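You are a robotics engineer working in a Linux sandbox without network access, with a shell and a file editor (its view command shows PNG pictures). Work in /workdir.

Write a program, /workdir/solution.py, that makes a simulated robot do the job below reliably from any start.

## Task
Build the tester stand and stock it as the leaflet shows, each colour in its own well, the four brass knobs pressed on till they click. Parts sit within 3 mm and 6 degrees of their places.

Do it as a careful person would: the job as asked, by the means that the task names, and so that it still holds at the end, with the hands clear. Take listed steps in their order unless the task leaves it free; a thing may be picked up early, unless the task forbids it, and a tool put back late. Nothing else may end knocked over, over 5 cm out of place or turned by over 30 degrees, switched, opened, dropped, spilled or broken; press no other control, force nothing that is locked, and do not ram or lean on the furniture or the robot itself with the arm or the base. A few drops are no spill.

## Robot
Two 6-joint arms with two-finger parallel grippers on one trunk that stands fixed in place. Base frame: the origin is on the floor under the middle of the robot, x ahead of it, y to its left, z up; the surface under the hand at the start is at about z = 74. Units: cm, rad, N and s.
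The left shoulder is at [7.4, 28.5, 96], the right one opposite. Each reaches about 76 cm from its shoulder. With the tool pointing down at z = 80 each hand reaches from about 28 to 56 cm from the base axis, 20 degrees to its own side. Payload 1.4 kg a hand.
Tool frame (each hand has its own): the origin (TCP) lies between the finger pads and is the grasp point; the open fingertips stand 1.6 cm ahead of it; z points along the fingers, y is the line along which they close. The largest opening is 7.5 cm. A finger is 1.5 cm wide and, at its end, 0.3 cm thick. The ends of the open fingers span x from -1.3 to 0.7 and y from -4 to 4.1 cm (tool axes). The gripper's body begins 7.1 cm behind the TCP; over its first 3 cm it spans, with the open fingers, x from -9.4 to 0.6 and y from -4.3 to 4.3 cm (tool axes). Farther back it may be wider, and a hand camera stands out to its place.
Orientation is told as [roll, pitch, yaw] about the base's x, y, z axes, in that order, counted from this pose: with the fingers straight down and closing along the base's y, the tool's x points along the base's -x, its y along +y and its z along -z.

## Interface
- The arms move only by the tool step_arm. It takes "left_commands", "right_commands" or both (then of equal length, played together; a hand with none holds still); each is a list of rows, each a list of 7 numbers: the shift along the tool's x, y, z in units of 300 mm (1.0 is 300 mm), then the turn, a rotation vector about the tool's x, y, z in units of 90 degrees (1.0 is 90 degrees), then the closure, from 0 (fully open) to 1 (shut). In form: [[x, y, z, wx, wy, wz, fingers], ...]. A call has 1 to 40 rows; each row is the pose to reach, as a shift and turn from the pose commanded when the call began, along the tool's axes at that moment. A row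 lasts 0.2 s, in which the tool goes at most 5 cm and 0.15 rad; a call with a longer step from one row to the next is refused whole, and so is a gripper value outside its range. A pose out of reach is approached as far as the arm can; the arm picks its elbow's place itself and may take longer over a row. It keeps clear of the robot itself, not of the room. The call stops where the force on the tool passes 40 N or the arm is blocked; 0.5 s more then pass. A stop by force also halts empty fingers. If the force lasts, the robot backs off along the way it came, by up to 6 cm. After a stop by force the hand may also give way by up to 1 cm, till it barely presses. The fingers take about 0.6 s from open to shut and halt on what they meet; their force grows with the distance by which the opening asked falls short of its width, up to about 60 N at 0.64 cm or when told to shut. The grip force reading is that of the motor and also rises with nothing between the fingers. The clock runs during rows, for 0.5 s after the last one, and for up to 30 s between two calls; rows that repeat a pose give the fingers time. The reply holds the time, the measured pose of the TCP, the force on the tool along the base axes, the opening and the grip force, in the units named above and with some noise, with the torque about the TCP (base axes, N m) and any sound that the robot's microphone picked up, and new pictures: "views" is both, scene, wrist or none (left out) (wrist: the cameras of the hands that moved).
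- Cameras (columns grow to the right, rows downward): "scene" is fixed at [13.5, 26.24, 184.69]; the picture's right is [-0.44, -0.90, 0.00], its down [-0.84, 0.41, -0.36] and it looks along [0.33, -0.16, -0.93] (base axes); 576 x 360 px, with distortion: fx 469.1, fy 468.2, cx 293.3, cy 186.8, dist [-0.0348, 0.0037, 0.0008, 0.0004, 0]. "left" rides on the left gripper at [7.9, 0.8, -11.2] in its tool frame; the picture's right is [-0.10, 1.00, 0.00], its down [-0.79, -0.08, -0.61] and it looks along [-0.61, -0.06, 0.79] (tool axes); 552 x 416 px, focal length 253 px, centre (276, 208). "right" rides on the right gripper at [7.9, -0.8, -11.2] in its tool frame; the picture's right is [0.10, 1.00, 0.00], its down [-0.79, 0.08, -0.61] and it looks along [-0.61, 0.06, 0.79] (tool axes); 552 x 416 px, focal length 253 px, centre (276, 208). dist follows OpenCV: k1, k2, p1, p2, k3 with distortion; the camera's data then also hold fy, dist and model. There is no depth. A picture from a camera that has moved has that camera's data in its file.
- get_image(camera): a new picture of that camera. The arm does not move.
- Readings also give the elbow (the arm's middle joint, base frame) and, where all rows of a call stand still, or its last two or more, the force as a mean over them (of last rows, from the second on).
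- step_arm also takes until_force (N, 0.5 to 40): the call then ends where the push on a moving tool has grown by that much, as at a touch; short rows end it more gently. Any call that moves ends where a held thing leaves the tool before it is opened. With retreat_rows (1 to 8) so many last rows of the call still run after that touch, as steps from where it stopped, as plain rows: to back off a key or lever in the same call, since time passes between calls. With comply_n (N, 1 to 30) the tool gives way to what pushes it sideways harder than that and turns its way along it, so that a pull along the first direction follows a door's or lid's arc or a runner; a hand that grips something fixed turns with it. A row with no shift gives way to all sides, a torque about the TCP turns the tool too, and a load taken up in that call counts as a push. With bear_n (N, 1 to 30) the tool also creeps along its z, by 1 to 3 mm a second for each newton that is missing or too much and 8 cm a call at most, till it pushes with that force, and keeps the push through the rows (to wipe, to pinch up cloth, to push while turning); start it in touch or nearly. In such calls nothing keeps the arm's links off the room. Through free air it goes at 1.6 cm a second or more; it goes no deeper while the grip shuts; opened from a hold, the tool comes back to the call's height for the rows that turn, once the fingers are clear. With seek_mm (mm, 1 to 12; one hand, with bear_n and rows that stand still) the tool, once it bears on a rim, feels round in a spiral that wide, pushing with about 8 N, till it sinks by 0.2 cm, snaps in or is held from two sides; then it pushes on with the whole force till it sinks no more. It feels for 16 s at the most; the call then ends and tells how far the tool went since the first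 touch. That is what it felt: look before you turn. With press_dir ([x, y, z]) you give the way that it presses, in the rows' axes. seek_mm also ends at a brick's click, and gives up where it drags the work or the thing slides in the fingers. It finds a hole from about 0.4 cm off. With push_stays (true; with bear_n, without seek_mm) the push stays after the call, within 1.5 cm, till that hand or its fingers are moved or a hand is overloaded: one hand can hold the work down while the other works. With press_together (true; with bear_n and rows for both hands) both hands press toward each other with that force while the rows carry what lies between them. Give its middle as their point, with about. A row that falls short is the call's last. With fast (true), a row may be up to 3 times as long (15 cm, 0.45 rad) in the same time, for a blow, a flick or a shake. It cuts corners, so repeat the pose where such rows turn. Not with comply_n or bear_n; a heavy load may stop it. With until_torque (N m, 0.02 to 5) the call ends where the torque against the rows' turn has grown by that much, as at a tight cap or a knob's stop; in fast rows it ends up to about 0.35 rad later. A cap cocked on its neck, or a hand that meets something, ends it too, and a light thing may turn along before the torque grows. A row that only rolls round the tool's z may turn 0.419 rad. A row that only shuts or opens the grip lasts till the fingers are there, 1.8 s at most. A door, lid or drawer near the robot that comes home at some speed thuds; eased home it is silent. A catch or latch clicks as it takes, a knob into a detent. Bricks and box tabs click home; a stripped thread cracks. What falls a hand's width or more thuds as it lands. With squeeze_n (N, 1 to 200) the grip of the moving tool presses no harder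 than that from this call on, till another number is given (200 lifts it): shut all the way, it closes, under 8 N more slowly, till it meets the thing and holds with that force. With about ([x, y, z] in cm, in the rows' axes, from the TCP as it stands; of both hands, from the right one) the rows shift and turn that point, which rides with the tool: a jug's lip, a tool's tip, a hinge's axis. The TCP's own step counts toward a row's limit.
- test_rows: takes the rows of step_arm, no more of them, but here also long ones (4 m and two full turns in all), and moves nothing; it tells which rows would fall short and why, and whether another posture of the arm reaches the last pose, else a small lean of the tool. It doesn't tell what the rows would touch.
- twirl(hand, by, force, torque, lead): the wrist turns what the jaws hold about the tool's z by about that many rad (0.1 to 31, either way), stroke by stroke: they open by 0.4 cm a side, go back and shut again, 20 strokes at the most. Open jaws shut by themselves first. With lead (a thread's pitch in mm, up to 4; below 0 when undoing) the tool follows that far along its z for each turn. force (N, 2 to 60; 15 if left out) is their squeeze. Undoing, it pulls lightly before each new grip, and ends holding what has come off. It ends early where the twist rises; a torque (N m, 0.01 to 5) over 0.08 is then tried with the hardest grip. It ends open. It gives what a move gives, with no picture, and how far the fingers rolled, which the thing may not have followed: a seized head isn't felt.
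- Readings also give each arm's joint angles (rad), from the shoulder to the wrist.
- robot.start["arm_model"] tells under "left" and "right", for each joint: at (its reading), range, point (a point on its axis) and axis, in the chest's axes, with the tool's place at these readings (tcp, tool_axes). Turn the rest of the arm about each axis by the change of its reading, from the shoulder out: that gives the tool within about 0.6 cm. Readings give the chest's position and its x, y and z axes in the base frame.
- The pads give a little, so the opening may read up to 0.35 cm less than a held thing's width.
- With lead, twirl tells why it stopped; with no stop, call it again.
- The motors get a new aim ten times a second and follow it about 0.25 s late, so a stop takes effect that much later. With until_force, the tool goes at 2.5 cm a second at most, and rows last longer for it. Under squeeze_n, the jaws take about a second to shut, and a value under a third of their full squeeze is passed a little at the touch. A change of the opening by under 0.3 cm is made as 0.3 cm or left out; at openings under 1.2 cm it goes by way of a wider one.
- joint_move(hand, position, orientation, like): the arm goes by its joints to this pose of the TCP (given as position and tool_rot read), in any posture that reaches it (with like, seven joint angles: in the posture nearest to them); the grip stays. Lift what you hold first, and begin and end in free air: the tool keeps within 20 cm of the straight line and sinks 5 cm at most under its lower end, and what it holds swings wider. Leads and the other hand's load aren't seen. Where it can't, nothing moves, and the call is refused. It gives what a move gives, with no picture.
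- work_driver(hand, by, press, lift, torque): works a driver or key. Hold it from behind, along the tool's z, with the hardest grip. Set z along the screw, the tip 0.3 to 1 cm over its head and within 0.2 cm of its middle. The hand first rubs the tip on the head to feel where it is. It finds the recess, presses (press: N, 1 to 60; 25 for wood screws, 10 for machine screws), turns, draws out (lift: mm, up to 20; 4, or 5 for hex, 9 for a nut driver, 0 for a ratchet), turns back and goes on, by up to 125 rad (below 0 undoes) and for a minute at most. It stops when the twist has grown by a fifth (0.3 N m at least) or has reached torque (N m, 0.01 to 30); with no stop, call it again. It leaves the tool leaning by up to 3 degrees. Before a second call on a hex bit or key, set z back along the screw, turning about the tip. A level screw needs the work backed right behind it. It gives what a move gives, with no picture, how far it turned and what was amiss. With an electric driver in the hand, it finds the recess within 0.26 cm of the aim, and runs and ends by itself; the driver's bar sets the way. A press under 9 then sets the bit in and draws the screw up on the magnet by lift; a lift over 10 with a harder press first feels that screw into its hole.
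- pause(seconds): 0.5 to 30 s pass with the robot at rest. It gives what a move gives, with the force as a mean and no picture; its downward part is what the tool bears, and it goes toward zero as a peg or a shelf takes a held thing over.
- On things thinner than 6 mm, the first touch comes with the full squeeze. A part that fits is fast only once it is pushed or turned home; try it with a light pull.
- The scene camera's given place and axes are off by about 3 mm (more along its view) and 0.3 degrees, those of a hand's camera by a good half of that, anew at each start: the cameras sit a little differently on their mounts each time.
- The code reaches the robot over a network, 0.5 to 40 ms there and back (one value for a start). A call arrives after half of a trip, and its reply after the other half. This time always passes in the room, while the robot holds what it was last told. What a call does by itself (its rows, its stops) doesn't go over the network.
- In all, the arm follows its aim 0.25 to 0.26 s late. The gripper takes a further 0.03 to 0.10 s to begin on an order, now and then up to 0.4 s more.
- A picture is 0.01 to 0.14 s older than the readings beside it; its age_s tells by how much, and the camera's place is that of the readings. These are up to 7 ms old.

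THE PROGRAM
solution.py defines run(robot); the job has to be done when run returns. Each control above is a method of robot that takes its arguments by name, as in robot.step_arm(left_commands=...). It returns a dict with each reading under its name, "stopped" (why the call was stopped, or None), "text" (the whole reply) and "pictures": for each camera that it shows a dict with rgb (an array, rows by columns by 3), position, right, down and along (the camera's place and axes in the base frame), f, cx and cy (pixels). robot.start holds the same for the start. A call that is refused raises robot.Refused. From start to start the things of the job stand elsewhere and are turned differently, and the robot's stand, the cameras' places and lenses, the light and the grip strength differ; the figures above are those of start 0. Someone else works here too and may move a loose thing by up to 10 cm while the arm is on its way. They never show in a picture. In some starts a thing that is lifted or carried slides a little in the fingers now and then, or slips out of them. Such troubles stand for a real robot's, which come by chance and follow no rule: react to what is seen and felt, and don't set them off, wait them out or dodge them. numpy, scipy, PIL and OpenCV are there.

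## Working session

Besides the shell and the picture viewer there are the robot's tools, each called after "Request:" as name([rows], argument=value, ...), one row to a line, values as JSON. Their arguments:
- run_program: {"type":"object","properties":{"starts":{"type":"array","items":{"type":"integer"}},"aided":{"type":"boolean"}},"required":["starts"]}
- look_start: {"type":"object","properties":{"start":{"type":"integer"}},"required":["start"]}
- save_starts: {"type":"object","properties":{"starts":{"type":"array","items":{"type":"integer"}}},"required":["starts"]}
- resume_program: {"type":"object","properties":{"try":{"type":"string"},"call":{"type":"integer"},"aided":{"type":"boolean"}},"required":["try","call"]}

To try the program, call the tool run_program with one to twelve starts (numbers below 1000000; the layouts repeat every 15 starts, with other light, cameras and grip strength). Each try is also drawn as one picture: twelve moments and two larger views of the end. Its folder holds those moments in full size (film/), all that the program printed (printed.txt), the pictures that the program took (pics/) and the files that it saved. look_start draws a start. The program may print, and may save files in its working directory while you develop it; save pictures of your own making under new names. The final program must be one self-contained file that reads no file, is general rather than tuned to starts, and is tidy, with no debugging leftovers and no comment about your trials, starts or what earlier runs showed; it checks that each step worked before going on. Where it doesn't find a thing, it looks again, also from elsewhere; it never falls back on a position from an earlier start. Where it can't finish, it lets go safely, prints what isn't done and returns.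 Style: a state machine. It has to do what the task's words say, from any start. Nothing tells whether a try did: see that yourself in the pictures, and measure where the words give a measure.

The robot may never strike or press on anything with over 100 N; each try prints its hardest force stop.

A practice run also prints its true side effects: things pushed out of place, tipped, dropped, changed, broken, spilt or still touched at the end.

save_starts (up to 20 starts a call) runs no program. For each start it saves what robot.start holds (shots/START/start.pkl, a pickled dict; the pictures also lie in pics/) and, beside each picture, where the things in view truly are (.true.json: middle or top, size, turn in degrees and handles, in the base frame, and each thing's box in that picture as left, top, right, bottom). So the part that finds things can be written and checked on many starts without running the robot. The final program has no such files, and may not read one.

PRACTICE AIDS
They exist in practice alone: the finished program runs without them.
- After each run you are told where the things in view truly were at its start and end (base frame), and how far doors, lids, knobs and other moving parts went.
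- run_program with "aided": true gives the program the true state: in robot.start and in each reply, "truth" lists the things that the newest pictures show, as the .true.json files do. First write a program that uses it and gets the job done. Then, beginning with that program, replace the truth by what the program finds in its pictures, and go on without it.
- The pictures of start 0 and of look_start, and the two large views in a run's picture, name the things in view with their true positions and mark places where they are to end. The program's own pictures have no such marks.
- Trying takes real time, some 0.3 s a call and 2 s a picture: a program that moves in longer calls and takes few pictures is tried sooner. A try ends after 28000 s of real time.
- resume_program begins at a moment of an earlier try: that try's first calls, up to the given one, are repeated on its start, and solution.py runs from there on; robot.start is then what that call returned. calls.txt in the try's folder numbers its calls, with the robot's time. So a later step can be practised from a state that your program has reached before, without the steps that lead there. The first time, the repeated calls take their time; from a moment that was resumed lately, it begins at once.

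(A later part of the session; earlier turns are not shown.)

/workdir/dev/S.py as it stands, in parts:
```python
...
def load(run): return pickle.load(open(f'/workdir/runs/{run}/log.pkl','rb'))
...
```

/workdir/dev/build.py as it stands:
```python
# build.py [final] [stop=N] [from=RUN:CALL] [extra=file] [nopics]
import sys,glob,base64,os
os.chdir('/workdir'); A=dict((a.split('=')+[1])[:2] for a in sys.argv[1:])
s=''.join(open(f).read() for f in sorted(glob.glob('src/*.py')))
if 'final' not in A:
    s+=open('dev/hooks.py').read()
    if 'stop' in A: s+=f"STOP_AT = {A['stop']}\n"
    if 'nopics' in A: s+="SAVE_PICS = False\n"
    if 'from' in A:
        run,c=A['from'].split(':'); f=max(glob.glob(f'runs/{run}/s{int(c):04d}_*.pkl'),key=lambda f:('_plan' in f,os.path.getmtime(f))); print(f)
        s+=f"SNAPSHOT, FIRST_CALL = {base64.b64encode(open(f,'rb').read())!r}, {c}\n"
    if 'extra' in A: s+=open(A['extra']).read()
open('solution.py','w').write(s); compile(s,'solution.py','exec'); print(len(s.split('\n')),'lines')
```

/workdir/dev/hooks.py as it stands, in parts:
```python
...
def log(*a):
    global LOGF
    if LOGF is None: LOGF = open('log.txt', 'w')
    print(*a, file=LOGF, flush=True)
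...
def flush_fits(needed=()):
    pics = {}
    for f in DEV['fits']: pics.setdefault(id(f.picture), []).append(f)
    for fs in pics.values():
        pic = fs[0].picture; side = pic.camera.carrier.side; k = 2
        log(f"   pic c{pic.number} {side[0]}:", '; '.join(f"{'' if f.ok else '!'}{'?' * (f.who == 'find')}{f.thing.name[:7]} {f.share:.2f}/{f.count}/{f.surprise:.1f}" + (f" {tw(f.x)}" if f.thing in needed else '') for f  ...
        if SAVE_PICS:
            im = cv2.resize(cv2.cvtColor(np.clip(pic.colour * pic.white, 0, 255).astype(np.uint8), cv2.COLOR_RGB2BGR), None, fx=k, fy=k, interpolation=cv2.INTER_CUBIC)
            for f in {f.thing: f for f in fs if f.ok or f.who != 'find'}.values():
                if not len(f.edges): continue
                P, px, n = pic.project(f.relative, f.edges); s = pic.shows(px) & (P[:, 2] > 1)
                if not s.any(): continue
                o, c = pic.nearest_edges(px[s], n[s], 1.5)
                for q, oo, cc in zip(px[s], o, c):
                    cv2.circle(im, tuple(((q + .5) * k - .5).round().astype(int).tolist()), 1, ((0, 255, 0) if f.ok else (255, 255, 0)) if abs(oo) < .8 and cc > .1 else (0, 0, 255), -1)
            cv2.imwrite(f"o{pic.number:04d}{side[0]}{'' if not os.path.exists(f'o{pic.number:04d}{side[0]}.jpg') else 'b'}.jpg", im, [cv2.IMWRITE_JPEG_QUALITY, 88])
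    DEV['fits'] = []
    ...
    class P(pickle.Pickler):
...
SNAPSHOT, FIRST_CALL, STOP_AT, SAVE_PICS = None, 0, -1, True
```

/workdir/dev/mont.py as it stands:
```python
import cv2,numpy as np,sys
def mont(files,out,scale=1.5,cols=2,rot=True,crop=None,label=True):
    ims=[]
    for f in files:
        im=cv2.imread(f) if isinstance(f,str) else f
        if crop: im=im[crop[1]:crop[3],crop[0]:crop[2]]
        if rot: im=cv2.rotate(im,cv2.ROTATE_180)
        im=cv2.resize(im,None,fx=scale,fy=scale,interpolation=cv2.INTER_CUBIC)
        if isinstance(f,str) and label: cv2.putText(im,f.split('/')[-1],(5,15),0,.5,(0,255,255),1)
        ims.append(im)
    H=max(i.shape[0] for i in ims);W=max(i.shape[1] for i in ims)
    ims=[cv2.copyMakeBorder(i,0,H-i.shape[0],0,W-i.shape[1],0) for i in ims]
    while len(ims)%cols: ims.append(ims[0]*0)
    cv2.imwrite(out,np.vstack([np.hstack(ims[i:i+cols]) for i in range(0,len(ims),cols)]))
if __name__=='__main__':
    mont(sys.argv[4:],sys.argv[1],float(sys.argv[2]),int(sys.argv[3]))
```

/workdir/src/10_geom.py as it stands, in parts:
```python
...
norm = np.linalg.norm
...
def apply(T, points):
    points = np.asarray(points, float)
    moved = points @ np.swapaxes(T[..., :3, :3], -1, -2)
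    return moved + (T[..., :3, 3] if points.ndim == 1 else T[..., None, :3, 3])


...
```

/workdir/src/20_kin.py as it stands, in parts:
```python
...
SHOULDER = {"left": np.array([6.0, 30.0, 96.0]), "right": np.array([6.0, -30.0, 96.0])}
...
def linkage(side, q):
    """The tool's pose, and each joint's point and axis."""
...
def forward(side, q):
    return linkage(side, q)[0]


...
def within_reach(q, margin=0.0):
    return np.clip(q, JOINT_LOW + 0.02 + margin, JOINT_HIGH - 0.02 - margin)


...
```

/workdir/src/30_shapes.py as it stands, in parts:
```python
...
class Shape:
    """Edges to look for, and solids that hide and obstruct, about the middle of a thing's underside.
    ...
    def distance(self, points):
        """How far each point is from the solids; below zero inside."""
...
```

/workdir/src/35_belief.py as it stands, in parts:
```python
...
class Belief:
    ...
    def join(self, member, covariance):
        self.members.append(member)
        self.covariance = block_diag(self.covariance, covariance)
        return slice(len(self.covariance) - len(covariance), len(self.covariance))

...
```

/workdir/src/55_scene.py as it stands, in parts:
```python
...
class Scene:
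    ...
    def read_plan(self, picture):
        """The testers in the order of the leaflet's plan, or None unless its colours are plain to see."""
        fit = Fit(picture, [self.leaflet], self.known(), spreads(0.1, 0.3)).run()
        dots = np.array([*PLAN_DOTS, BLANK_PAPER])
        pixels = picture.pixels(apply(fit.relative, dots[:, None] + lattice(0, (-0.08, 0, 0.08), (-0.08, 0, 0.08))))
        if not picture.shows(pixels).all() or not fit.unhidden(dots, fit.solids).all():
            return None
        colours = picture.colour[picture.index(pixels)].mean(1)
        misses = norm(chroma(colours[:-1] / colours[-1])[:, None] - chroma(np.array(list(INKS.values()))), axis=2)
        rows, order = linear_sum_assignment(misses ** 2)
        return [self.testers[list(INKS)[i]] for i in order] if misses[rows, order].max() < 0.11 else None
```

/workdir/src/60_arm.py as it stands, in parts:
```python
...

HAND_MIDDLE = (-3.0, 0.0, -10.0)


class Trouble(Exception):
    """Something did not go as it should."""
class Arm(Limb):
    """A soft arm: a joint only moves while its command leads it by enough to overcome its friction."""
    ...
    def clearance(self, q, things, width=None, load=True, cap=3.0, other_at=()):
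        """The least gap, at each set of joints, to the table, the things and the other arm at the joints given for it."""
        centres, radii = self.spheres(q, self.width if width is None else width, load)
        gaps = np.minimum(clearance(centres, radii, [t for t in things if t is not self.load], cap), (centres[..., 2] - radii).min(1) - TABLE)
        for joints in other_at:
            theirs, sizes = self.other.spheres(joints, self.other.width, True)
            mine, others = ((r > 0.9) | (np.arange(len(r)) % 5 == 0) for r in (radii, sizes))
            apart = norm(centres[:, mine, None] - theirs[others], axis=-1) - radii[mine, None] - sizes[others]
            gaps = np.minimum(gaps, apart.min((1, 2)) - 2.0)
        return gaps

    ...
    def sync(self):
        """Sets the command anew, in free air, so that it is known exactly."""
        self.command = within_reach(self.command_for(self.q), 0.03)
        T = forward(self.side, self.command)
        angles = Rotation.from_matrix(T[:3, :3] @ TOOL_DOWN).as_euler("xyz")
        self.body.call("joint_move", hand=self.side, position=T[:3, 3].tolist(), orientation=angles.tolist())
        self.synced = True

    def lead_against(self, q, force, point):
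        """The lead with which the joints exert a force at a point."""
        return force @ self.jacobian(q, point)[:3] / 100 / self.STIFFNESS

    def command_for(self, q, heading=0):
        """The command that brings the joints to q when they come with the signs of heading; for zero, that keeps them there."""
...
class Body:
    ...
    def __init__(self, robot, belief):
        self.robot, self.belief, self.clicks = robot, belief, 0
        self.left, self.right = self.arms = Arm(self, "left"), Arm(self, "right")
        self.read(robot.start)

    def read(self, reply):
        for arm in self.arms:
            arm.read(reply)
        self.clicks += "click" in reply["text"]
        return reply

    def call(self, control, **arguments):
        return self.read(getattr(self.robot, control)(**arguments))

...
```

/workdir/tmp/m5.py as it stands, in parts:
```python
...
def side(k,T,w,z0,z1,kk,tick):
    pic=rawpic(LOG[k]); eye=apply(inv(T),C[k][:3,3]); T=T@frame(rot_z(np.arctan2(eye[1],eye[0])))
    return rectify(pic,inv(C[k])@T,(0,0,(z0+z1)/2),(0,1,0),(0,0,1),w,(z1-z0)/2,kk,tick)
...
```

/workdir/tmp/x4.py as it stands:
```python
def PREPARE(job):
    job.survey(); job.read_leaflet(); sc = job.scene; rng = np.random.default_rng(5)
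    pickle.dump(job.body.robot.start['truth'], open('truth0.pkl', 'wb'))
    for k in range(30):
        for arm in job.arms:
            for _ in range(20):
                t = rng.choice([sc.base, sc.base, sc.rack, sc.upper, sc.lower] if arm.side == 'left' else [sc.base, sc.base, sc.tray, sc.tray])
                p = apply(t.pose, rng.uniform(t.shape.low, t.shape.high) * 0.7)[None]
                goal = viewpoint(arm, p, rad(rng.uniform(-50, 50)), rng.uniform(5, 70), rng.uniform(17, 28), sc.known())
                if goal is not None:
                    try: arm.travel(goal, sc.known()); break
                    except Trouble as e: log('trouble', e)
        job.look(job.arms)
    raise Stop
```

Request:
run_program(starts=[6], aided=true)

```text
start 6: the program ran to its end; ended at 12 s after 83 calls; force stops 0; side effects: none; picture: runs/018_start6/film.png
truly, at the start (base frame, cm): tester stand base middle [45.4, -2.8, 75.2], turned -91.0 degrees; stepped side panel middle [64.0, 20.0, 80.2], turned -91.0 degrees; stepped side panel middle [63.9, 14.5, 80.2], turned -91.0 degrees; plain shelf middle [35.9, 31.2, 74.7], turned -100.0 degrees; slotted shelf middle [51.8, 34.0, 74.7], turned -87.0 degrees; name board middle [62.6, 30.3, 80.6], turned -91.0 degrees; pink tester middle [47.0, -29.7, 78.1], turned 108.0 degrees; purple tester middle [33.3, -22.3, 78.1], turned -101.0 degrees; red tester middle [45.7, -38.5, 78.1], turned 172.0 degrees; green tester middle [33.6, -38.2, 78.1], turned -11.0 degrees; orange tester middle [40.7, -24.4, 78.1], turned 84.0 degrees; blue tester middle [40.0, -30.4, 78.1], turned -36.0 degrees; blotter holder middle [58.2, -26.8, 78.8], turned -79.0 degrees; blotter holder middle [59.0, -31.3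, 78.8], turned -79.0 degrees; blotter holder middle [59.9, -35.7, 78.8], turned -79.0 degrees; blotter holder middle [60.8, -40.1, 78.8], turned -79.0 degrees
truly, at the end (base frame, cm): tester stand base middle [45.4, -2.8, 75.2], turned -91.0 degrees; stepped side panel middle [64.0, 20.0, 80.2], turned -91.0 degrees; stepped side panel middle [63.9, 14.5, 80.2], turned -91.0 degrees; plain shelf middle [35.9, 31.2, 74.7], turned -100.0 degrees; slotted shelf middle [51.8, 34.0, 74.7], turned -87.0 degrees; name board middle [62.6, 30.3, 80.6], turned -91.0 degrees; pink tester middle [47.0, -29.7, 78.1], turned 108.0 degrees; purple tester middle [33.3, -22.3, 78.1], turned -101.0 degrees; red tester middle [45.7, -38.5, 78.1], turned 172.0 degrees; green tester middle [33.6, -38.2, 78.1], turned -11.0 degrees; orange tester middle [40.7, -24.4, 78.1], turned 84.0 degrees; blue tester middle [40.0, -30.4, 78.1], turned -36.0 degrees; blotter holder middle [58.2, -26.8, 78.8], turned -79.0 degrees; blotter holder middle [59.0, -31.3, 78.8], turned -79.0 degrees; blotter holder middle [59.9, -35.7, 78.8], turned -79.0 degrees; blotter holder middle [60.8, -40.1, 78.8], turned -79.0 degrees
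```

```bash
cd /workdir && head -3 runs/018_start6/log.txt | cut -c1-200; grep -c refused runs/018_start6/log.txt; cat > tmp/x5a.py <<'E'
exec(open('/workdir/dev/S.py').read())
import re
np.set_printoptions(precision=1)
O=pickle.load(open('runs/018_start6/x5.pkl','rb')); print(O[0][-1][:300])
for z,y,yaw,pitch,path,text in O:
    m=re.search(r'fall short: rows? (\d+).*?\(row \d+: (.*?);',text)
    if m:
        q=path[int(m[1])-1]; T=forward('left',q); P=linkage('left',q)[1]
        print(z,y,yaw,pitch,m[1],m[2][-18:],'x',T[0,3].round(),'q',q[1:4].round(2).tolist(),'cam',apply(T,(8.9,0,-12.3)),'rel sh',round(norm(apply(T,(8.9,0,-12.3))[:2]-(6,30)),1), 'elb',P[2][0].round())
E
python3 tmp/x5a.py
```

```text
  c1 0.8 l sync n0 dq[-1  0 -1  1 -1 -1] p[27.07  3.32 96.45] w7.5 F[-0.1, -0.2, -0.3] 
  c2 4.5 l travel.follow n16 dq[ 815 -545  406  -59   10  800] p[ 28.98  30.01 100.95] w7.5 F[3.8, -1.2, 2.2] 
  c3 5.2 r sync n0 dq[0 0 0 0 0 0] p[ 29.52 -32.1  101.85] w7.5 F[-0.1, -0.3, -0.2] 
0
left hand would fall short: row 26, 27, 28, 29, 30, 31, 32, 33, 34 (row 26: the arm would meet the robot's body; short by 0.8 cm and 0.0 rad; no clear posture reaches the last pose from here)
79 45 0 15 26 t the robot's body x 18.0 q [-0.03, 2.69, 0.32] cam [ 6.2 45.  88.6] rel sh 15.0 elb 7.0
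79 45 0 -15 28 t the robot's body x 16.0 q [0.31, 2.42, 0.62] cam [10.6 45.  93.2] rel sh 15.7 elb 14.0
79 45 -40 15 23 t the robot's body x 21.0 q [0.08, 2.57, 0.47] cam [12.  52.6 88.6] rel sh 23.3 elb 9.0
79 45 40 15 25 t the robot's body x 19.0 q [-0.02, 2.69, 0.22] cam [10.  37.4 88.6] rel sh 8.4 elb 7.0
79 45 0 40 23 t the robot's body x 21.0 q [-0.08, 2.86, -0.01] cam [ 6.3 45.  82.7] rel sh 15.0 elb 6.0
79 35 0 15 22 t the robot's body x 22.0 q [-0.15, 2.8, 0.24] cam [10.2 35.  88.6] rel sh 6.5 elb 4.0
79 35 0 -15 28 t the robot's body x 16.0 q [0.19, 2.6, 0.61] cam [10.6 35.  93.2] rel sh 6.8 elb 13.0
79 35 -40 15 23 t the robot's body x 21.0 q [-0.17, 2.8, 0.37] cam [12.  42.6 88.6] rel sh 13.9 elb 4.0
79 35 40 15 23 t the robot's body x 21.0 q [-0.2, 2.83, 0.26] cam [12.  27.4 88.6] rel sh 6.5 elb 3.0
79 35 0 40 13 t the robot's body x 31.0 q [-0.02, 2.89, -0.41] cam [16.3 35.  82.7] rel sh 11.4 elb 7.0
79 25 0 15 22 t the robot's body x 22.0 q [-0.15, 2.8, 0.24] cam [10.2 25.  88.6] rel sh 6.5 elb 4.0
79 25 0 -15 27 t the robot's body x 17.0 q [0.22, 2.56, 0.62] cam [11.6 25.  93.2] rel sh 7.5 elb 13.0
79 25 -40 15 23 t the robot's body x 21.0 q [-0.2, 2.83, 0.26] cam [12.  32.6 88.6] rel sh 6.5 elb 3.0
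79 25 40 15 23 t the robot's body x 21.0 q [-0.17, 2.8, 0.37] cam [12.  17.4 88.6] rel sh 13.9 elb 4.0
79 25 0 40 13 t the robot's body x 31.0 q [-0.02, 2.89, -0.41] cam [16.3 25.  82.7] rel sh 11.4 elb 7.0
79 15 0 15 26 t the robot's body x 18.0 q [-0.03, 2.69, 0.32] cam [ 6.2 15.  88.6] rel sh 15.0 elb 7.0
79 15 0 -15 28 t the robot's body x 16.0 q [0.31, 2.42, 0.62] cam [10.6 15.  93.2] rel sh 15.7 elb 14.0
79 15 -40 15 23 t the robot's body x 21.0 q [0.03, 2.64, 0.21] cam [12.  22.6 88.6] rel sh 9.5 elb 8.0
79 15 40 15 23 t the robot's body x 21.0 q [0.08, 2.57, 0.47] cam [12.   7.4 88.6] rel sh 23.3 elb 9.0
79 15 0 40 13 t the robot's body x 31.0 q [0.14, 2.68, -0.25] cam [16.3 15.  82.7] rel sh 18.2 elb 10.0
79 5 0 15 26 t the robot's body x 18.0 q [0.27, 2.33, 0.43] cam [ 6.2  5.  88.6] rel sh 25.0 elb 10.0
79 5 0 -15 28 t the robot's body x 16.0 q [0.5, 2.11, 0.7] cam [10.6  5.  93.2] rel sh 25.4 elb 15.0
79 5 -40 15 23 t the robot's body x 21.0 q [0.29, 2.31, 0.29] cam [12.  12.6 88.6] rel sh 18.4 elb 11.0
79 5 40 15 23 t the robot's body x 21.0 q [0.35, 2.21, 0.62] cam [12.  -2.6 88.6] rel sh 33.1 elb 12.0
79 5 0 40 13 t the robot's body x 31.0 q [0.36, 2.33, -0.0] cam [16.3  5.  82.7] rel sh 27.0 elb 13.0
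79 -5 0 15 26 t the robot's body x 18.0 q [0.56, 1.88, 0.62] cam [ 6.2 -5.  88.6] rel sh 35.0 elb 11.0
79 -5 -40 15 23 t the robot's body x 21.0 q [0.56, 1.89, 0.46] cam [12.   2.6 88.6] rel sh 28.1 elb 12.0
79 -5 40 15 23 t the robot's body x 21.0 q [0.63, 1.76, 0.83] cam [ 12.  -12.6  88.6] rel sh 43.0 elb 13.0
79 -5 0 40 13 t the robot's body x 31.0 q [0.61, 1.89, 0.28] cam [16.3 -5.  82.7] rel sh 36.5 elb 14.0
86 45 0 15 28 t the robot's body x 16.0 q [-0.31, 2.55, 0.75] cam [ 4.2 45.  95.6] rel sh 15.1 elb 3.0
86 45 0 -15 27 t the robot's body x 17.0 q [0.12, 2.28, 0.95] cam [ 11.6  45.  100.2] rel sh 16.0 elb 10.0
86 45 -40 15 25 t the robot's body x 19.0 q [-0.18, 2.46, 0.86] cam [10.  52.6 95.6] rel sh 22.9 elb 4.0
86 45 40 15 30 t the robot's body x 14.0 q [-0.39, 2.61, 0.68] cam [ 5.  37.4 95.6] rel sh 7.5 elb 2.0
86 45 0 40 28 t the robot's body x 16.0 q [-0.4, 2.68, 0.72] cam [ 1.3 45.  89.7] rel sh 15.7 elb 5.0
86 35 0 15 22 t the robot's body x 22.0 q [-0.4, 2.62, 0.68] cam [10.2 35.  95.6] rel sh 6.5 elb -2.0
86 35 0 -15 27 t the robot's body x 17.0 q [-0.03, 2.44, 0.98] cam [ 11.6  35.  100.2] rel sh 7.5 elb 7.0
86 35 -40 15 25 t the robot's body x 19.0 q [-0.5, 2.66, 0.86] cam [10.  42.6 95.6] rel sh 13.2 elb -4.0
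86 35 40 15 21 t the robot's body x 23.0 q [-0.35, 2.59, 0.66] cam [14.  27.4 95.6] rel sh 8.4 elb -1.0
86 35 0 40 19 t the robot's body x 25.0 q [-0.73, 2.87, 0.34] cam [10.3 35.  89.7] rel sh 6.6 elb -8.0
86 25 0 15 20 t the robot's body x 24.0 q [-0.31, 2.56, 0.64] cam [12.2 25.  95.6] rel sh 8.0 elb 0.0
86 25 0 -15 27 t the robot's body x 17.0 q [-0.03, 2.44, 0.98] cam [ 11.6  25.  100.2] rel sh 7.5 elb 7.0
86 25 -40 15 24 t the robot's body x 20.0 q [-0.5, 2.67, 0.73] cam [11.  32.6 95.6] rel sh 5.6 elb -4.0
86 25 40 15 25 t the robot's body x 19.0 q [-0.5, 2.66, 0.86] cam [10.  17.4 95.6] rel sh 13.2 elb -4.0
86 25 0 40 19 t the robot's body x 25.0 q [-0.73, 2.87, 0.34] cam [10.3 25.  89.7] rel sh 6.6 elb -8.0
86 15 0 15 28 t the robot's body x 16.0 q [-0.31, 2.55, 0.75] cam [ 4.2 15.  95.6] rel sh 15.1 elb 3.0
86 15 0 -15 27 t the robot's body x 17.0 q [0.12, 2.28, 0.95] cam [ 11.6  15.  100.2] rel sh 16.0 elb 10.0
86 15 -40 15 25 t the robot's body x 19.0 q [-0.26, 2.53, 0.61] cam [10.  22.6 95.6] rel sh 8.4 elb 3.0
86 15 40 15 25 t the robot's body x 19.0 q [-0.18, 2.46, 0.86] cam [10.   7.4 95.6] rel sh 22.9 elb 4.0
86 15 0 40 28 t the robot's body x 16.0 q [-0.4, 2.68, 0.72] cam [ 1.3 15.  89.7] rel sh 15.7 elb 5.0
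86 5 0 15 28 t the robot's body x 16.0 q [0.07, 2.23, 0.75] cam [ 4.2  5.  95.6] rel sh 25.1 elb 7.0
86 5 0 -15 27 t the robot's body x 17.0 q [0.35, 1.98, 0.97] cam [ 11.6   5.  100.2] rel sh 25.6 elb 13.0
86 5 -40 15 25 t the robot's body x 19.0 q [0.08, 2.22, 0.6] cam [10.  12.6 95.6] rel sh 17.9 elb 8.0
86 5 40 15 25 t the robot's body x 19.0 q [0.16, 2.13, 0.92] cam [10.  -2.6 95.6] rel sh 32.8 elb 9.0
86 5 0 40 28 t the robot's body x 16.0 q [0.04, 2.33, 0.68] cam [ 1.3  5.  89.7] rel sh 25.4 elb 6.0
86 -5 0 15 28 t the robot's body x 16.0 q [0.41, 1.79, 0.87] cam [ 4.2 -5.  95.6] rel sh 35.0 elb 9.0
86 -5 -40 15 25 t the robot's body x 19.0 q [0.4, 1.81, 0.7] cam [10.   2.6 95.6] rel sh 27.7 elb 10.0
86 -5 40 15 25 t the robot's body x 19.0 q [0.49, 1.68, 1.07] cam [ 10.  -12.6  95.6] rel sh 42.8 elb 11.0
86 -5 0 40 28 t the robot's body x 16.0 q [0.39, 1.89, 0.8] cam [ 1.3 -5.  89.7] rel sh 35.3 elb 7.0
100 -5 0 40 33 t the robot's body x 11.0 q [0.32, 1.41, 1.46] cam [ -3.7  -5.  103.7] rel sh 36.3 elb 5.0
```

```bash
cd /workdir && python3 - <<'E'
p='src/55_scene.py'; s=open(p).read()
s=s.replace("misses[rows, order].max() < 0.11","misses[rows, order].max() < 0.13")
open(p,'w').write(s)
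p='src/60_arm.py'; s=open(p).read()
s=s.replace('''HAND_MIDDLE = (-3.0, 0.0, -10.0)
''','''HAND_MIDDLE = (-3.0, 0.0, -10.0)
HAND_CORNERS = [(8.9, 0, -12.3), (0, 2, -1), (0, -2, -1)]
TRUNK = Shape(boxes=[(-20, -70, 0, 15.5, 70, 86)], rods=[(x, y, 6.0, 80, 100) for x, y, _ in SHOULDER.values()])
''')
s=s.replace('''        for joints in other_at:
''','''        corners = apply(forward(self.side, q), HAND_CORNERS)
        gaps = np.minimum(gaps, TRUNK.distance(corners.reshape(-1, 3)).reshape(len(q), -1).min(1) - 2.6)
        for joints in other_at:
''')
s=s.replace('''        self.body.call("joint_move", hand=self.side, position=T[:3, 3].tolist(), orientation=angles.tolist())
        self.synced = True
''','''        try:
            self.body.call("joint_move", hand=self.side, position=T[:3, 3].tolist(), orientation=angles.tolist())
            self.command, self.synced = command, True
        except self.body.robot.Refused:
            pass
''')
s=s.replace('''        self.command = within_reach(self.command_for(self.q), 0.03)
        T = forward(self.side, self.command)
''','''        command = within_reach(self.command_for(self.q), 0.03)
        T = forward(self.side, command)
''')
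s=s.replace('''        self.read(robot.start)
''','''        self.read(robot.start)
        for arm in self.arms:
            arm.command = arm.q
''')
open(p,'w').write(s)
p='dev/hooks.py'; s=open(p).read()
s=s.replace('''        log(f"   pic c{pic.number} {side[0]}:", '; '.join(''','''        msg = ('; '.join(''')
s=s.replace('''        if SAVE_PICS:
            im =''','''        if msg: log(f"   pic c{pic.number} {side[0]}:", msg)
        if SAVE_PICS:
            im =''')
open(p,'w').write(s)
E
python3 dev/build.py extra=tmp/x4.py
```

```text
1909 lines
```

Request:
run_program(starts=[13,14,1], aided=true)

```text
start 13: the program ran to its end; ended at 337 s after 100 calls; force stops 0; side effects: none; picture: runs/019_start13/film.png
truly, at the start (base frame, cm): tester stand base middle [48.3, -9.6, 75.2], turned -92.0 degrees; stepped side panel middle [66.3, 19.4, 80.2], turned -69.0 degrees; stepped side panel middle [68.3, 14.3, 80.2], turned -69.0 degrees; plain shelf middle [37.5, 26.0, 74.7], turned -103.0 degrees; slotted shelf middle [49.1, 24.5, 74.7], turned -90.0 degrees; name board middle [61.2, 28.5, 80.6], turned -69.0 degrees; pink tester middle [49.0, -35.7, 78.1], turned 89.0 degrees; purple tester middle [30.2, -28.3, 78.1], turned -87.0 degrees; red tester middle [46.4, -40.9, 78.1], turned 169.0 degrees; green tester middle [32.6, -33.5, 78.1], turned -27.0 degrees; orange tester middle [50.0, -29.7, 78.1], turned 72.0 degrees; blue tester middle [40.6, -37.3, 78.1], turned -60.0 degrees; blotter holder middle [62.6, -31.8, 78.8], turned -99.0 degrees; blotter holder middle [62.0, -36.3, 78.8], turned -99.0 degrees; blotter holder middle [61.3, -40.7, 78.8], turned -99.0 degrees; blotter holder middle [60.6, -45.2,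 78.8], turned -99.0 degrees
truly, at the end (base frame, cm): tester stand base middle [56.1, -8.3, 75.2], turned -91.0 degrees; stepped side panel middle [66.3, 19.4, 80.2], turned -69.0 degrees; stepped side panel middle [68.3, 14.3, 80.2], turned -69.0 degrees; plain shelf middle [37.5, 26.0, 74.7], turned -103.0 degrees; slotted shelf middle [49.1, 24.5, 74.7], turned -90.0 degrees; name board middle [61.2, 28.5, 80.6], turned -69.0 degrees; pink tester middle [49.0, -35.7, 78.1], turned 89.0 degrees; purple tester middle [30.2, -28.3, 78.1], turned -87.0 degrees; red tester middle [46.4, -40.9, 78.1], turned 169.0 degrees; green tester middle [32.6, -33.5, 78.1], turned -27.0 degrees; orange tester middle [50.0, -29.7, 78.1], turned 72.0 degrees; blue tester middle [40.6, -37.3, 78.1], turned -60.0 degrees; blotter holder middle [62.6, -31.8, 78.8], turned -99.0 degrees; blotter holder middle [62.0, -36.3, 78.8], turned -99.0 degrees; blotter holder middle [61.3, -40.7, 78.8], turned -99.0 degrees; blotter holder middle [60.6, -45.2, 78.8], turned -99.0 degrees
stopped for development

start 14: the program ran to its end; ended at 339 s after 100 calls; force stops 0; side effects: none; picture: runs/019_start14/film.png
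truly, at the start (base frame, cm): tester stand base middle [51.9, 1.6, 75.2], turned -78.0 degrees; stepped side panel middle [67.3, 30.7, 80.2], turned -68.0 degrees; stepped side panel middle [69.4, 25.6, 80.2], turned -68.0 degrees; plain shelf middle [31.7, 29.2, 74.7], turned -83.0 degrees; slotted shelf middle [48.7, 37.1, 74.7], turned -91.0 degrees; name board middle [62.0, 39.7, 80.6], turned -68.0 degrees; pink tester middle [46.0, -25.5, 78.1], turned 111.0 degrees; purple tester middle [32.5, -20.4, 78.1], turned -86.0 degrees; red tester middle [46.5, -33.5, 78.1], turned 156.0 degrees; green tester middle [30.9, -29.2, 78.1], turned 28.0 degrees; orange tester middle [46.0, -19.5, 78.1], turned 57.0 degrees; blue tester middle [38.9, -19.4, 78.1], turned -72.0 degrees; blotter holder middle [57.0, -22.2, 78.8], turned -82.0 degrees; blotter holder middle [57.6, -26.6, 78.8], turned -82.0 degrees; blotter holder middle [58.2, -31.1, 78.8], turned -82.0 degrees; blotter holder middle [58.8, -35.5, 78.8], turned -82.0 degrees
truly, at the end (base frame, cm): tester stand base middle [51.9, 1.6, 75.2], turned -78.0 degrees; stepped side panel middle [67.3, 30.7, 80.2], turned -68.0 degrees; stepped side panel middle [69.4, 25.6, 80.2], turned -68.0 degrees; plain shelf middle [31.7, 29.2, 74.7], turned -83.0 degrees; slotted shelf middle [48.7, 37.1, 74.7], turned -91.0 degrees; name board middle [62.0, 39.7, 80.6], turned -68.0 degrees; pink tester middle [46.0, -25.5, 78.1], turned 111.0 degrees; purple tester middle [32.5, -20.4, 78.1], turned -86.0 degrees; red tester middle [46.5, -33.5, 78.1], turned 156.0 degrees; green tester middle [30.9, -29.2, 78.1], turned 28.0 degrees; orange tester middle [46.0, -19.5, 78.1], turned 57.0 degrees; blue tester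 middle [38.9, -19.4, 78.1], turned -72.0 degrees; blotter holder middle [57.0, -22.2, 78.8], turned -82.0 degrees; blotter holder middle [57.6, -26.6, 78.8], turned -82.0 degrees; blotter holder middle [58.2, -31.1, 78.8], turned -82.0 degrees; blotter holder middle [58.8, -35.5, 78.8], turned -82.0 degrees
stopped for development

start 1: the program ran to its end; ended at 367 s after 107 calls; force stops 0; side effects: none; picture: runs/019_start1/film.png
truly, at the start (base frame, cm): tester stand base middle [49.9, -9.6, 75.2], turned -90.0 degrees; stepped side panel middle [62.5, 21.3, 80.2], turned -102.0 degrees; stepped side panel middle [61.4, 15.9, 80.2], turned -102.0 degrees; plain shelf middle [33.6, 26.1, 74.7], turned -63.0 degrees; slotted shelf middle [49.3, 24.5, 74.7], turned -86.0 degrees; name board middle [63.1, 31.6, 80.6], turned -102.0 degrees; pink tester middle [47.2, -36.9, 78.1], turned 98.0 degrees; purple tester middle [36.3, -21.9, 78.1], turned -87.0 degrees; red tester middle [49.5, -45.6, 78.1], turned 176.0 degrees; green tester middle [32.5, -34.5, 78.1], turned 31.0 degrees; orange tester middle [34.0, -28.7, 78.1], turned 46.0 degrees; blue tester middle [27.1, -23.9, 78.1], turned -60.0 degrees; blotter holder middle [61.9, -33.2, 78.8], turned -100.0 degrees; blotter holder middle [61.2, -37.6, 78.8], turned -100.0 degrees; blotter holder middle [60.4, -42.0, 78.8], turned -100.0 degrees; blotter holder middle [59.6, -46.5, 78.8], turned -100.0 degrees
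truly, at the end (base frame, cm): tester stand base middle [49.9, -9.6, 75.2], turned -90.0 degrees; stepped side panel middle [62.5, 21.3, 80.2], turned -102.0 degrees; stepped side panel middle [61.4, 15.9, 80.2], turned -102.0 degrees; plain shelf middle [33.6, 26.1, 74.7], turned -63.0 degrees; slotted shelf middle [49.3, 24.5, 74.7], turned -86.0 degrees; name board middle [63.1, 31.6, 80.6], turned -102.0 degrees; pink tester middle [47.2, -36.9, 78.1], turned 98.0 degrees; purple tester middle [36.3, -21.9, 78.1], turned -87.0 degrees; red tester middle [49.5, -45.6, 78.1], turned 176.0 degrees; green tester middle [32.5, -34.5, 78.1], turned 31.0 degrees; orange tester middle [34.0, -28.7, 78.1], turned 46.0 degrees; blue tester middle [27.1, -23.9, 78.1], turned -60.0 degrees; blotter holder middle [61.9, -33.2, 78.8], turned -100.0 degrees; blotter holder middle [61.2, -37.6, 78.8], turned -100.0 degrees; blotter holder middle [60.4, -42.0, 78.8], turned -100.0 degrees; blotter holder middle [59.6, -46.5, 78.8], turned -100.0 degrees
stopped for development
```

```bash
cd /workdir && ls && wc -l src/*.py && cat src/10_geom.py src/20_kin.py
```

```text
dev
pics
runs
shots
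solution.py
src
start0
tmp
  110 src/10_geom.py
   71 src/20_kin.py
   95 src/30_shapes.py
   73 src/32_parts.py
  155 src/35_belief.py
  267 src/40_vision.py
  191 src/50_plan.py
  162 src/55_scene.py
  119 src/57_steps.py
  241 src/60_arm.py
  249 src/90_job.py
 1733 total
from enum import Enum, auto
from functools import cached_property

import cv2
import numpy as np
from scipy.linalg import block_diag
from scipy.optimize import linear_sum_assignment
from scipy.spatial.transform import Rotation

TABLE = 74.0
UP = np.array([0.0, 0.0, 1.0])
rad = np.radians
norm = np.linalg.norm


# ---------------------------------------------------------------- rigid motions
# Poses are 4 x 4 matrices in cm; most of these functions also take stacks of them.

def rot_about(axis, angle):
    i, j = (axis + 1) % 3, (axis + 2) % 3
    R = np.zeros(np.shape(angle) + (3, 3))
    R[..., axis, axis] = 1
    R[..., i, i] = R[..., j, j] = np.cos(angle)
    R[..., j, i] = np.sin(angle)
    R[..., i, j] = -R[..., j, i]
    return R


def rot_x(angle):
    return rot_about(0, angle)


def rot_y(angle):
    return rot_about(1, angle)


def rot_z(angle):
    return rot_about(2, angle)


def rot(vector):
    return cv2.Rodrigues(np.asarray(vector, float))[0]


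def rotvec(R):
    return Rotation.from_matrix(R).as_rotvec()


def frame(R=np.eye(3), p=(0, 0, 0)):
    T = np.zeros(np.broadcast_shapes(R.shape[:-2], np.shape(p)[:-1]) + (4, 4))
    T[..., :3, :3], T[..., :3, 3], T[..., 3, 3] = R, p, 1
    return T


def shift(x=0.0, y=0.0, z=0.0):
    return frame(p=np.stack(np.broadcast_arrays(x, y, z), -1))


def flat(x, y, yaw=0.0, z=TABLE):
    return shift(x, y, z) @ frame(rot_z(yaw))


def inv(T):
    back = np.swapaxes(T[..., :3, :3], -1, -2)
    return frame(back, -(back @ T[..., :3, 3:])[..., 0])


def apply(T, points):
    points = np.asarray(points, float)
    moved = points @ np.swapaxes(T[..., :3, :3], -1, -2)
    return moved + (T[..., :3, 3] if points.ndim == 1 else T[..., None, :3, 3])


def twist(x):
    """The motion made of a shift x[:3] and a rotation vector x[3:]."""
    return frame(rot(x[3:]), x[:3])


def untwist(T):
    return np.r_[T[:3, 3], rotvec(T[:3, :3])]


def adjoint(T):
    """Carries a small twist from T's own axes into its parent's."""
    A = np.zeros((6, 6))
    A[:3, :3] = A[3:, 3:] = T[:3, :3]
    A[:3, 3:] = np.cross(T[:3, 3], T[:3, :3].T).T
    return A


def spreads(shifts, turns):
    """A twist's covariance from standard deviations in cm and degrees."""
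    return np.diag(np.r_[np.broadcast_to(shifts, 3), rad(np.broadcast_to(turns, 3))] ** 2 + 1e-10)


def yaw_of(T):
    return np.arctan2(T[..., 1, 0], T[..., 0, 0])


def tilt_of(T):
    return np.arccos(np.clip(T[..., 2, 2], -1, 1))


def wrap(angle):
    return (angle + np.pi) % (2 * np.pi) - np.pi


def grid(*axes):
    """Every combination of the given values, as one flat array for each axis."""
    return [a.ravel() for a in np.meshgrid(*[np.atleast_1d(a).astype(float) for a in axes], indexing="ij")]


# ---------------------------------------------------------------- arm kinematics
# Joints: swing, shoulder, elbow, wrist pitch, wrist bend, roll; the same signs on both arms.

TOOL_DOWN = np.diag([-1.0, 1.0, -1.0])
SHOULDER = {"left": np.array([6.0, 30.0, 96.0]), "right": np.array([6.0, -30.0, 96.0])}
MIRROR = {"left": 1.0, "right": -1.0}
UPPER_ARM, FOREARM, WRIST_LINK = 26.4, np.array([24.5, 0.0, 6.0]), 7.4
WRIST_IN_TOOL = np.array([-4.4, 0.0, -16.63])
JOINT_LOW = np.array([-2.5, -1.535, 0.245, -1.535, -1.535, -2.059])
JOINT_HIGH = np.array([2.5, 2.059, 3.054, 1.535, 1.535, 2.059])


def linkage(side, q):
    """The tool's pose, and each joint's point and axis."""
    R1 = rot_z(q[..., 0])
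    R2 = R1 @ rot_y(q[..., 1])
    R3 = R2 @ rot_y(q[..., 2] - np.pi / 2)
    R4 = R3 @ rot_y(q[..., 3] - np.pi / 2)
    R5 = R4 @ rot_x(-q[..., 4])
    R6 = R5 @ rot_z(-q[..., 5]) @ TOOL_DOWN
    shoulder = SHOULDER[side] + 2.0 * R1[..., 0]
    elbow = shoulder + UPPER_ARM * R2[..., 2]
    pitch = elbow + R3 @ FOREARM
    wrist = pitch - WRIST_LINK * R4[..., 2]
    points = np.stack([SHOULDER[side] + 0 * shoulder, shoulder, elbow, pitch, wrist, wrist], -2)
    axes = np.stack([R1[..., 2], R1[..., 1], R1[..., 1], R1[..., 1], -R4[..., 0], -R5[..., 2]], -2)
    return frame(R6, wrist - R6 @ WRIST_IN_TOOL), points, axes


def forward(side, q):
    return linkage(side, q)[0]


def jacobian(side, q, point):
    """How a point that rides on the tool shifts (rows 0 to 2) and turns (3 to 5) with each joint."""
    _, points, axes = linkage(side, q)
    return np.vstack([np.cross(axes, point - points).T, axes.T])


def inverse(side, T):
    """The joints for a tool pose; beyond the arm's reach, the elbow comes out under its limit."""
    x, y, z = np.moveaxis(apply(T, WRIST_IN_TOOL) - SHOULDER[side], -1, 0)
    swing = np.arctan2(y, x)
    along = (rot_z(-swing) @ T[..., :3, :3])[..., 2]
    bend = -np.arcsin(np.clip(along[..., 1], -1, 1))
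    lean = np.arctan2(-along[..., 0], -along[..., 2])
    out, up = np.hypot(x, y) - 2.0 + WRIST_LINK * np.sin(lean), z + WRIST_LINK * np.cos(lean)
    forearm = norm(FOREARM)
    cosine = (out ** 2 + up ** 2 - UPPER_ARM ** 2 - forearm ** 2) / (2 * UPPER_ARM * forearm)
    fold = np.arccos(np.clip(cosine, -1, 1))
    elbow = fold + np.arctan2(FOREARM[2], FOREARM[0])
    shoulder = np.arctan2(out, up) - np.arctan2(forearm * np.sin(fold), UPPER_ARM + forearm * np.cos(fold))
    rest = np.swapaxes(rot_z(swing) @ rot_y(lean) @ rot_x(-bend), -1, -2) @ T[..., :3, :3] @ TOOL_DOWN
    pitch = lean - shoulder - elbow + np.pi
    return np.stack([swing, shoulder, elbow - 2 * np.maximum(cosine - 1, 0), pitch, bend, -yaw_of(rest)], -1)


def joint_room(q):
    """How far the tightest joint is from where it stops being of use, in rad."""
    return np.minimum(q - JOINT_LOW - [0, 0.7, 0.17, 0, 0.15, 0], JOINT_HIGH - q - [0, 0, 0.4, 0, 0.15, 0]).min(-1)


def within_reach(q, margin=0.0):
    return np.clip(q, JOINT_LOW + 0.02 + margin, JOINT_HIGH - 0.02 - margin)


def tool_pose(position, yaw=0.0, pitch=0.0):
    """Fingers down, then leant forward by pitch and turned to face yaw."""
    return frame(rot_z(yaw) @ rot_y(-np.asarray(pitch)) @ TOOL_DOWN, position)
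```

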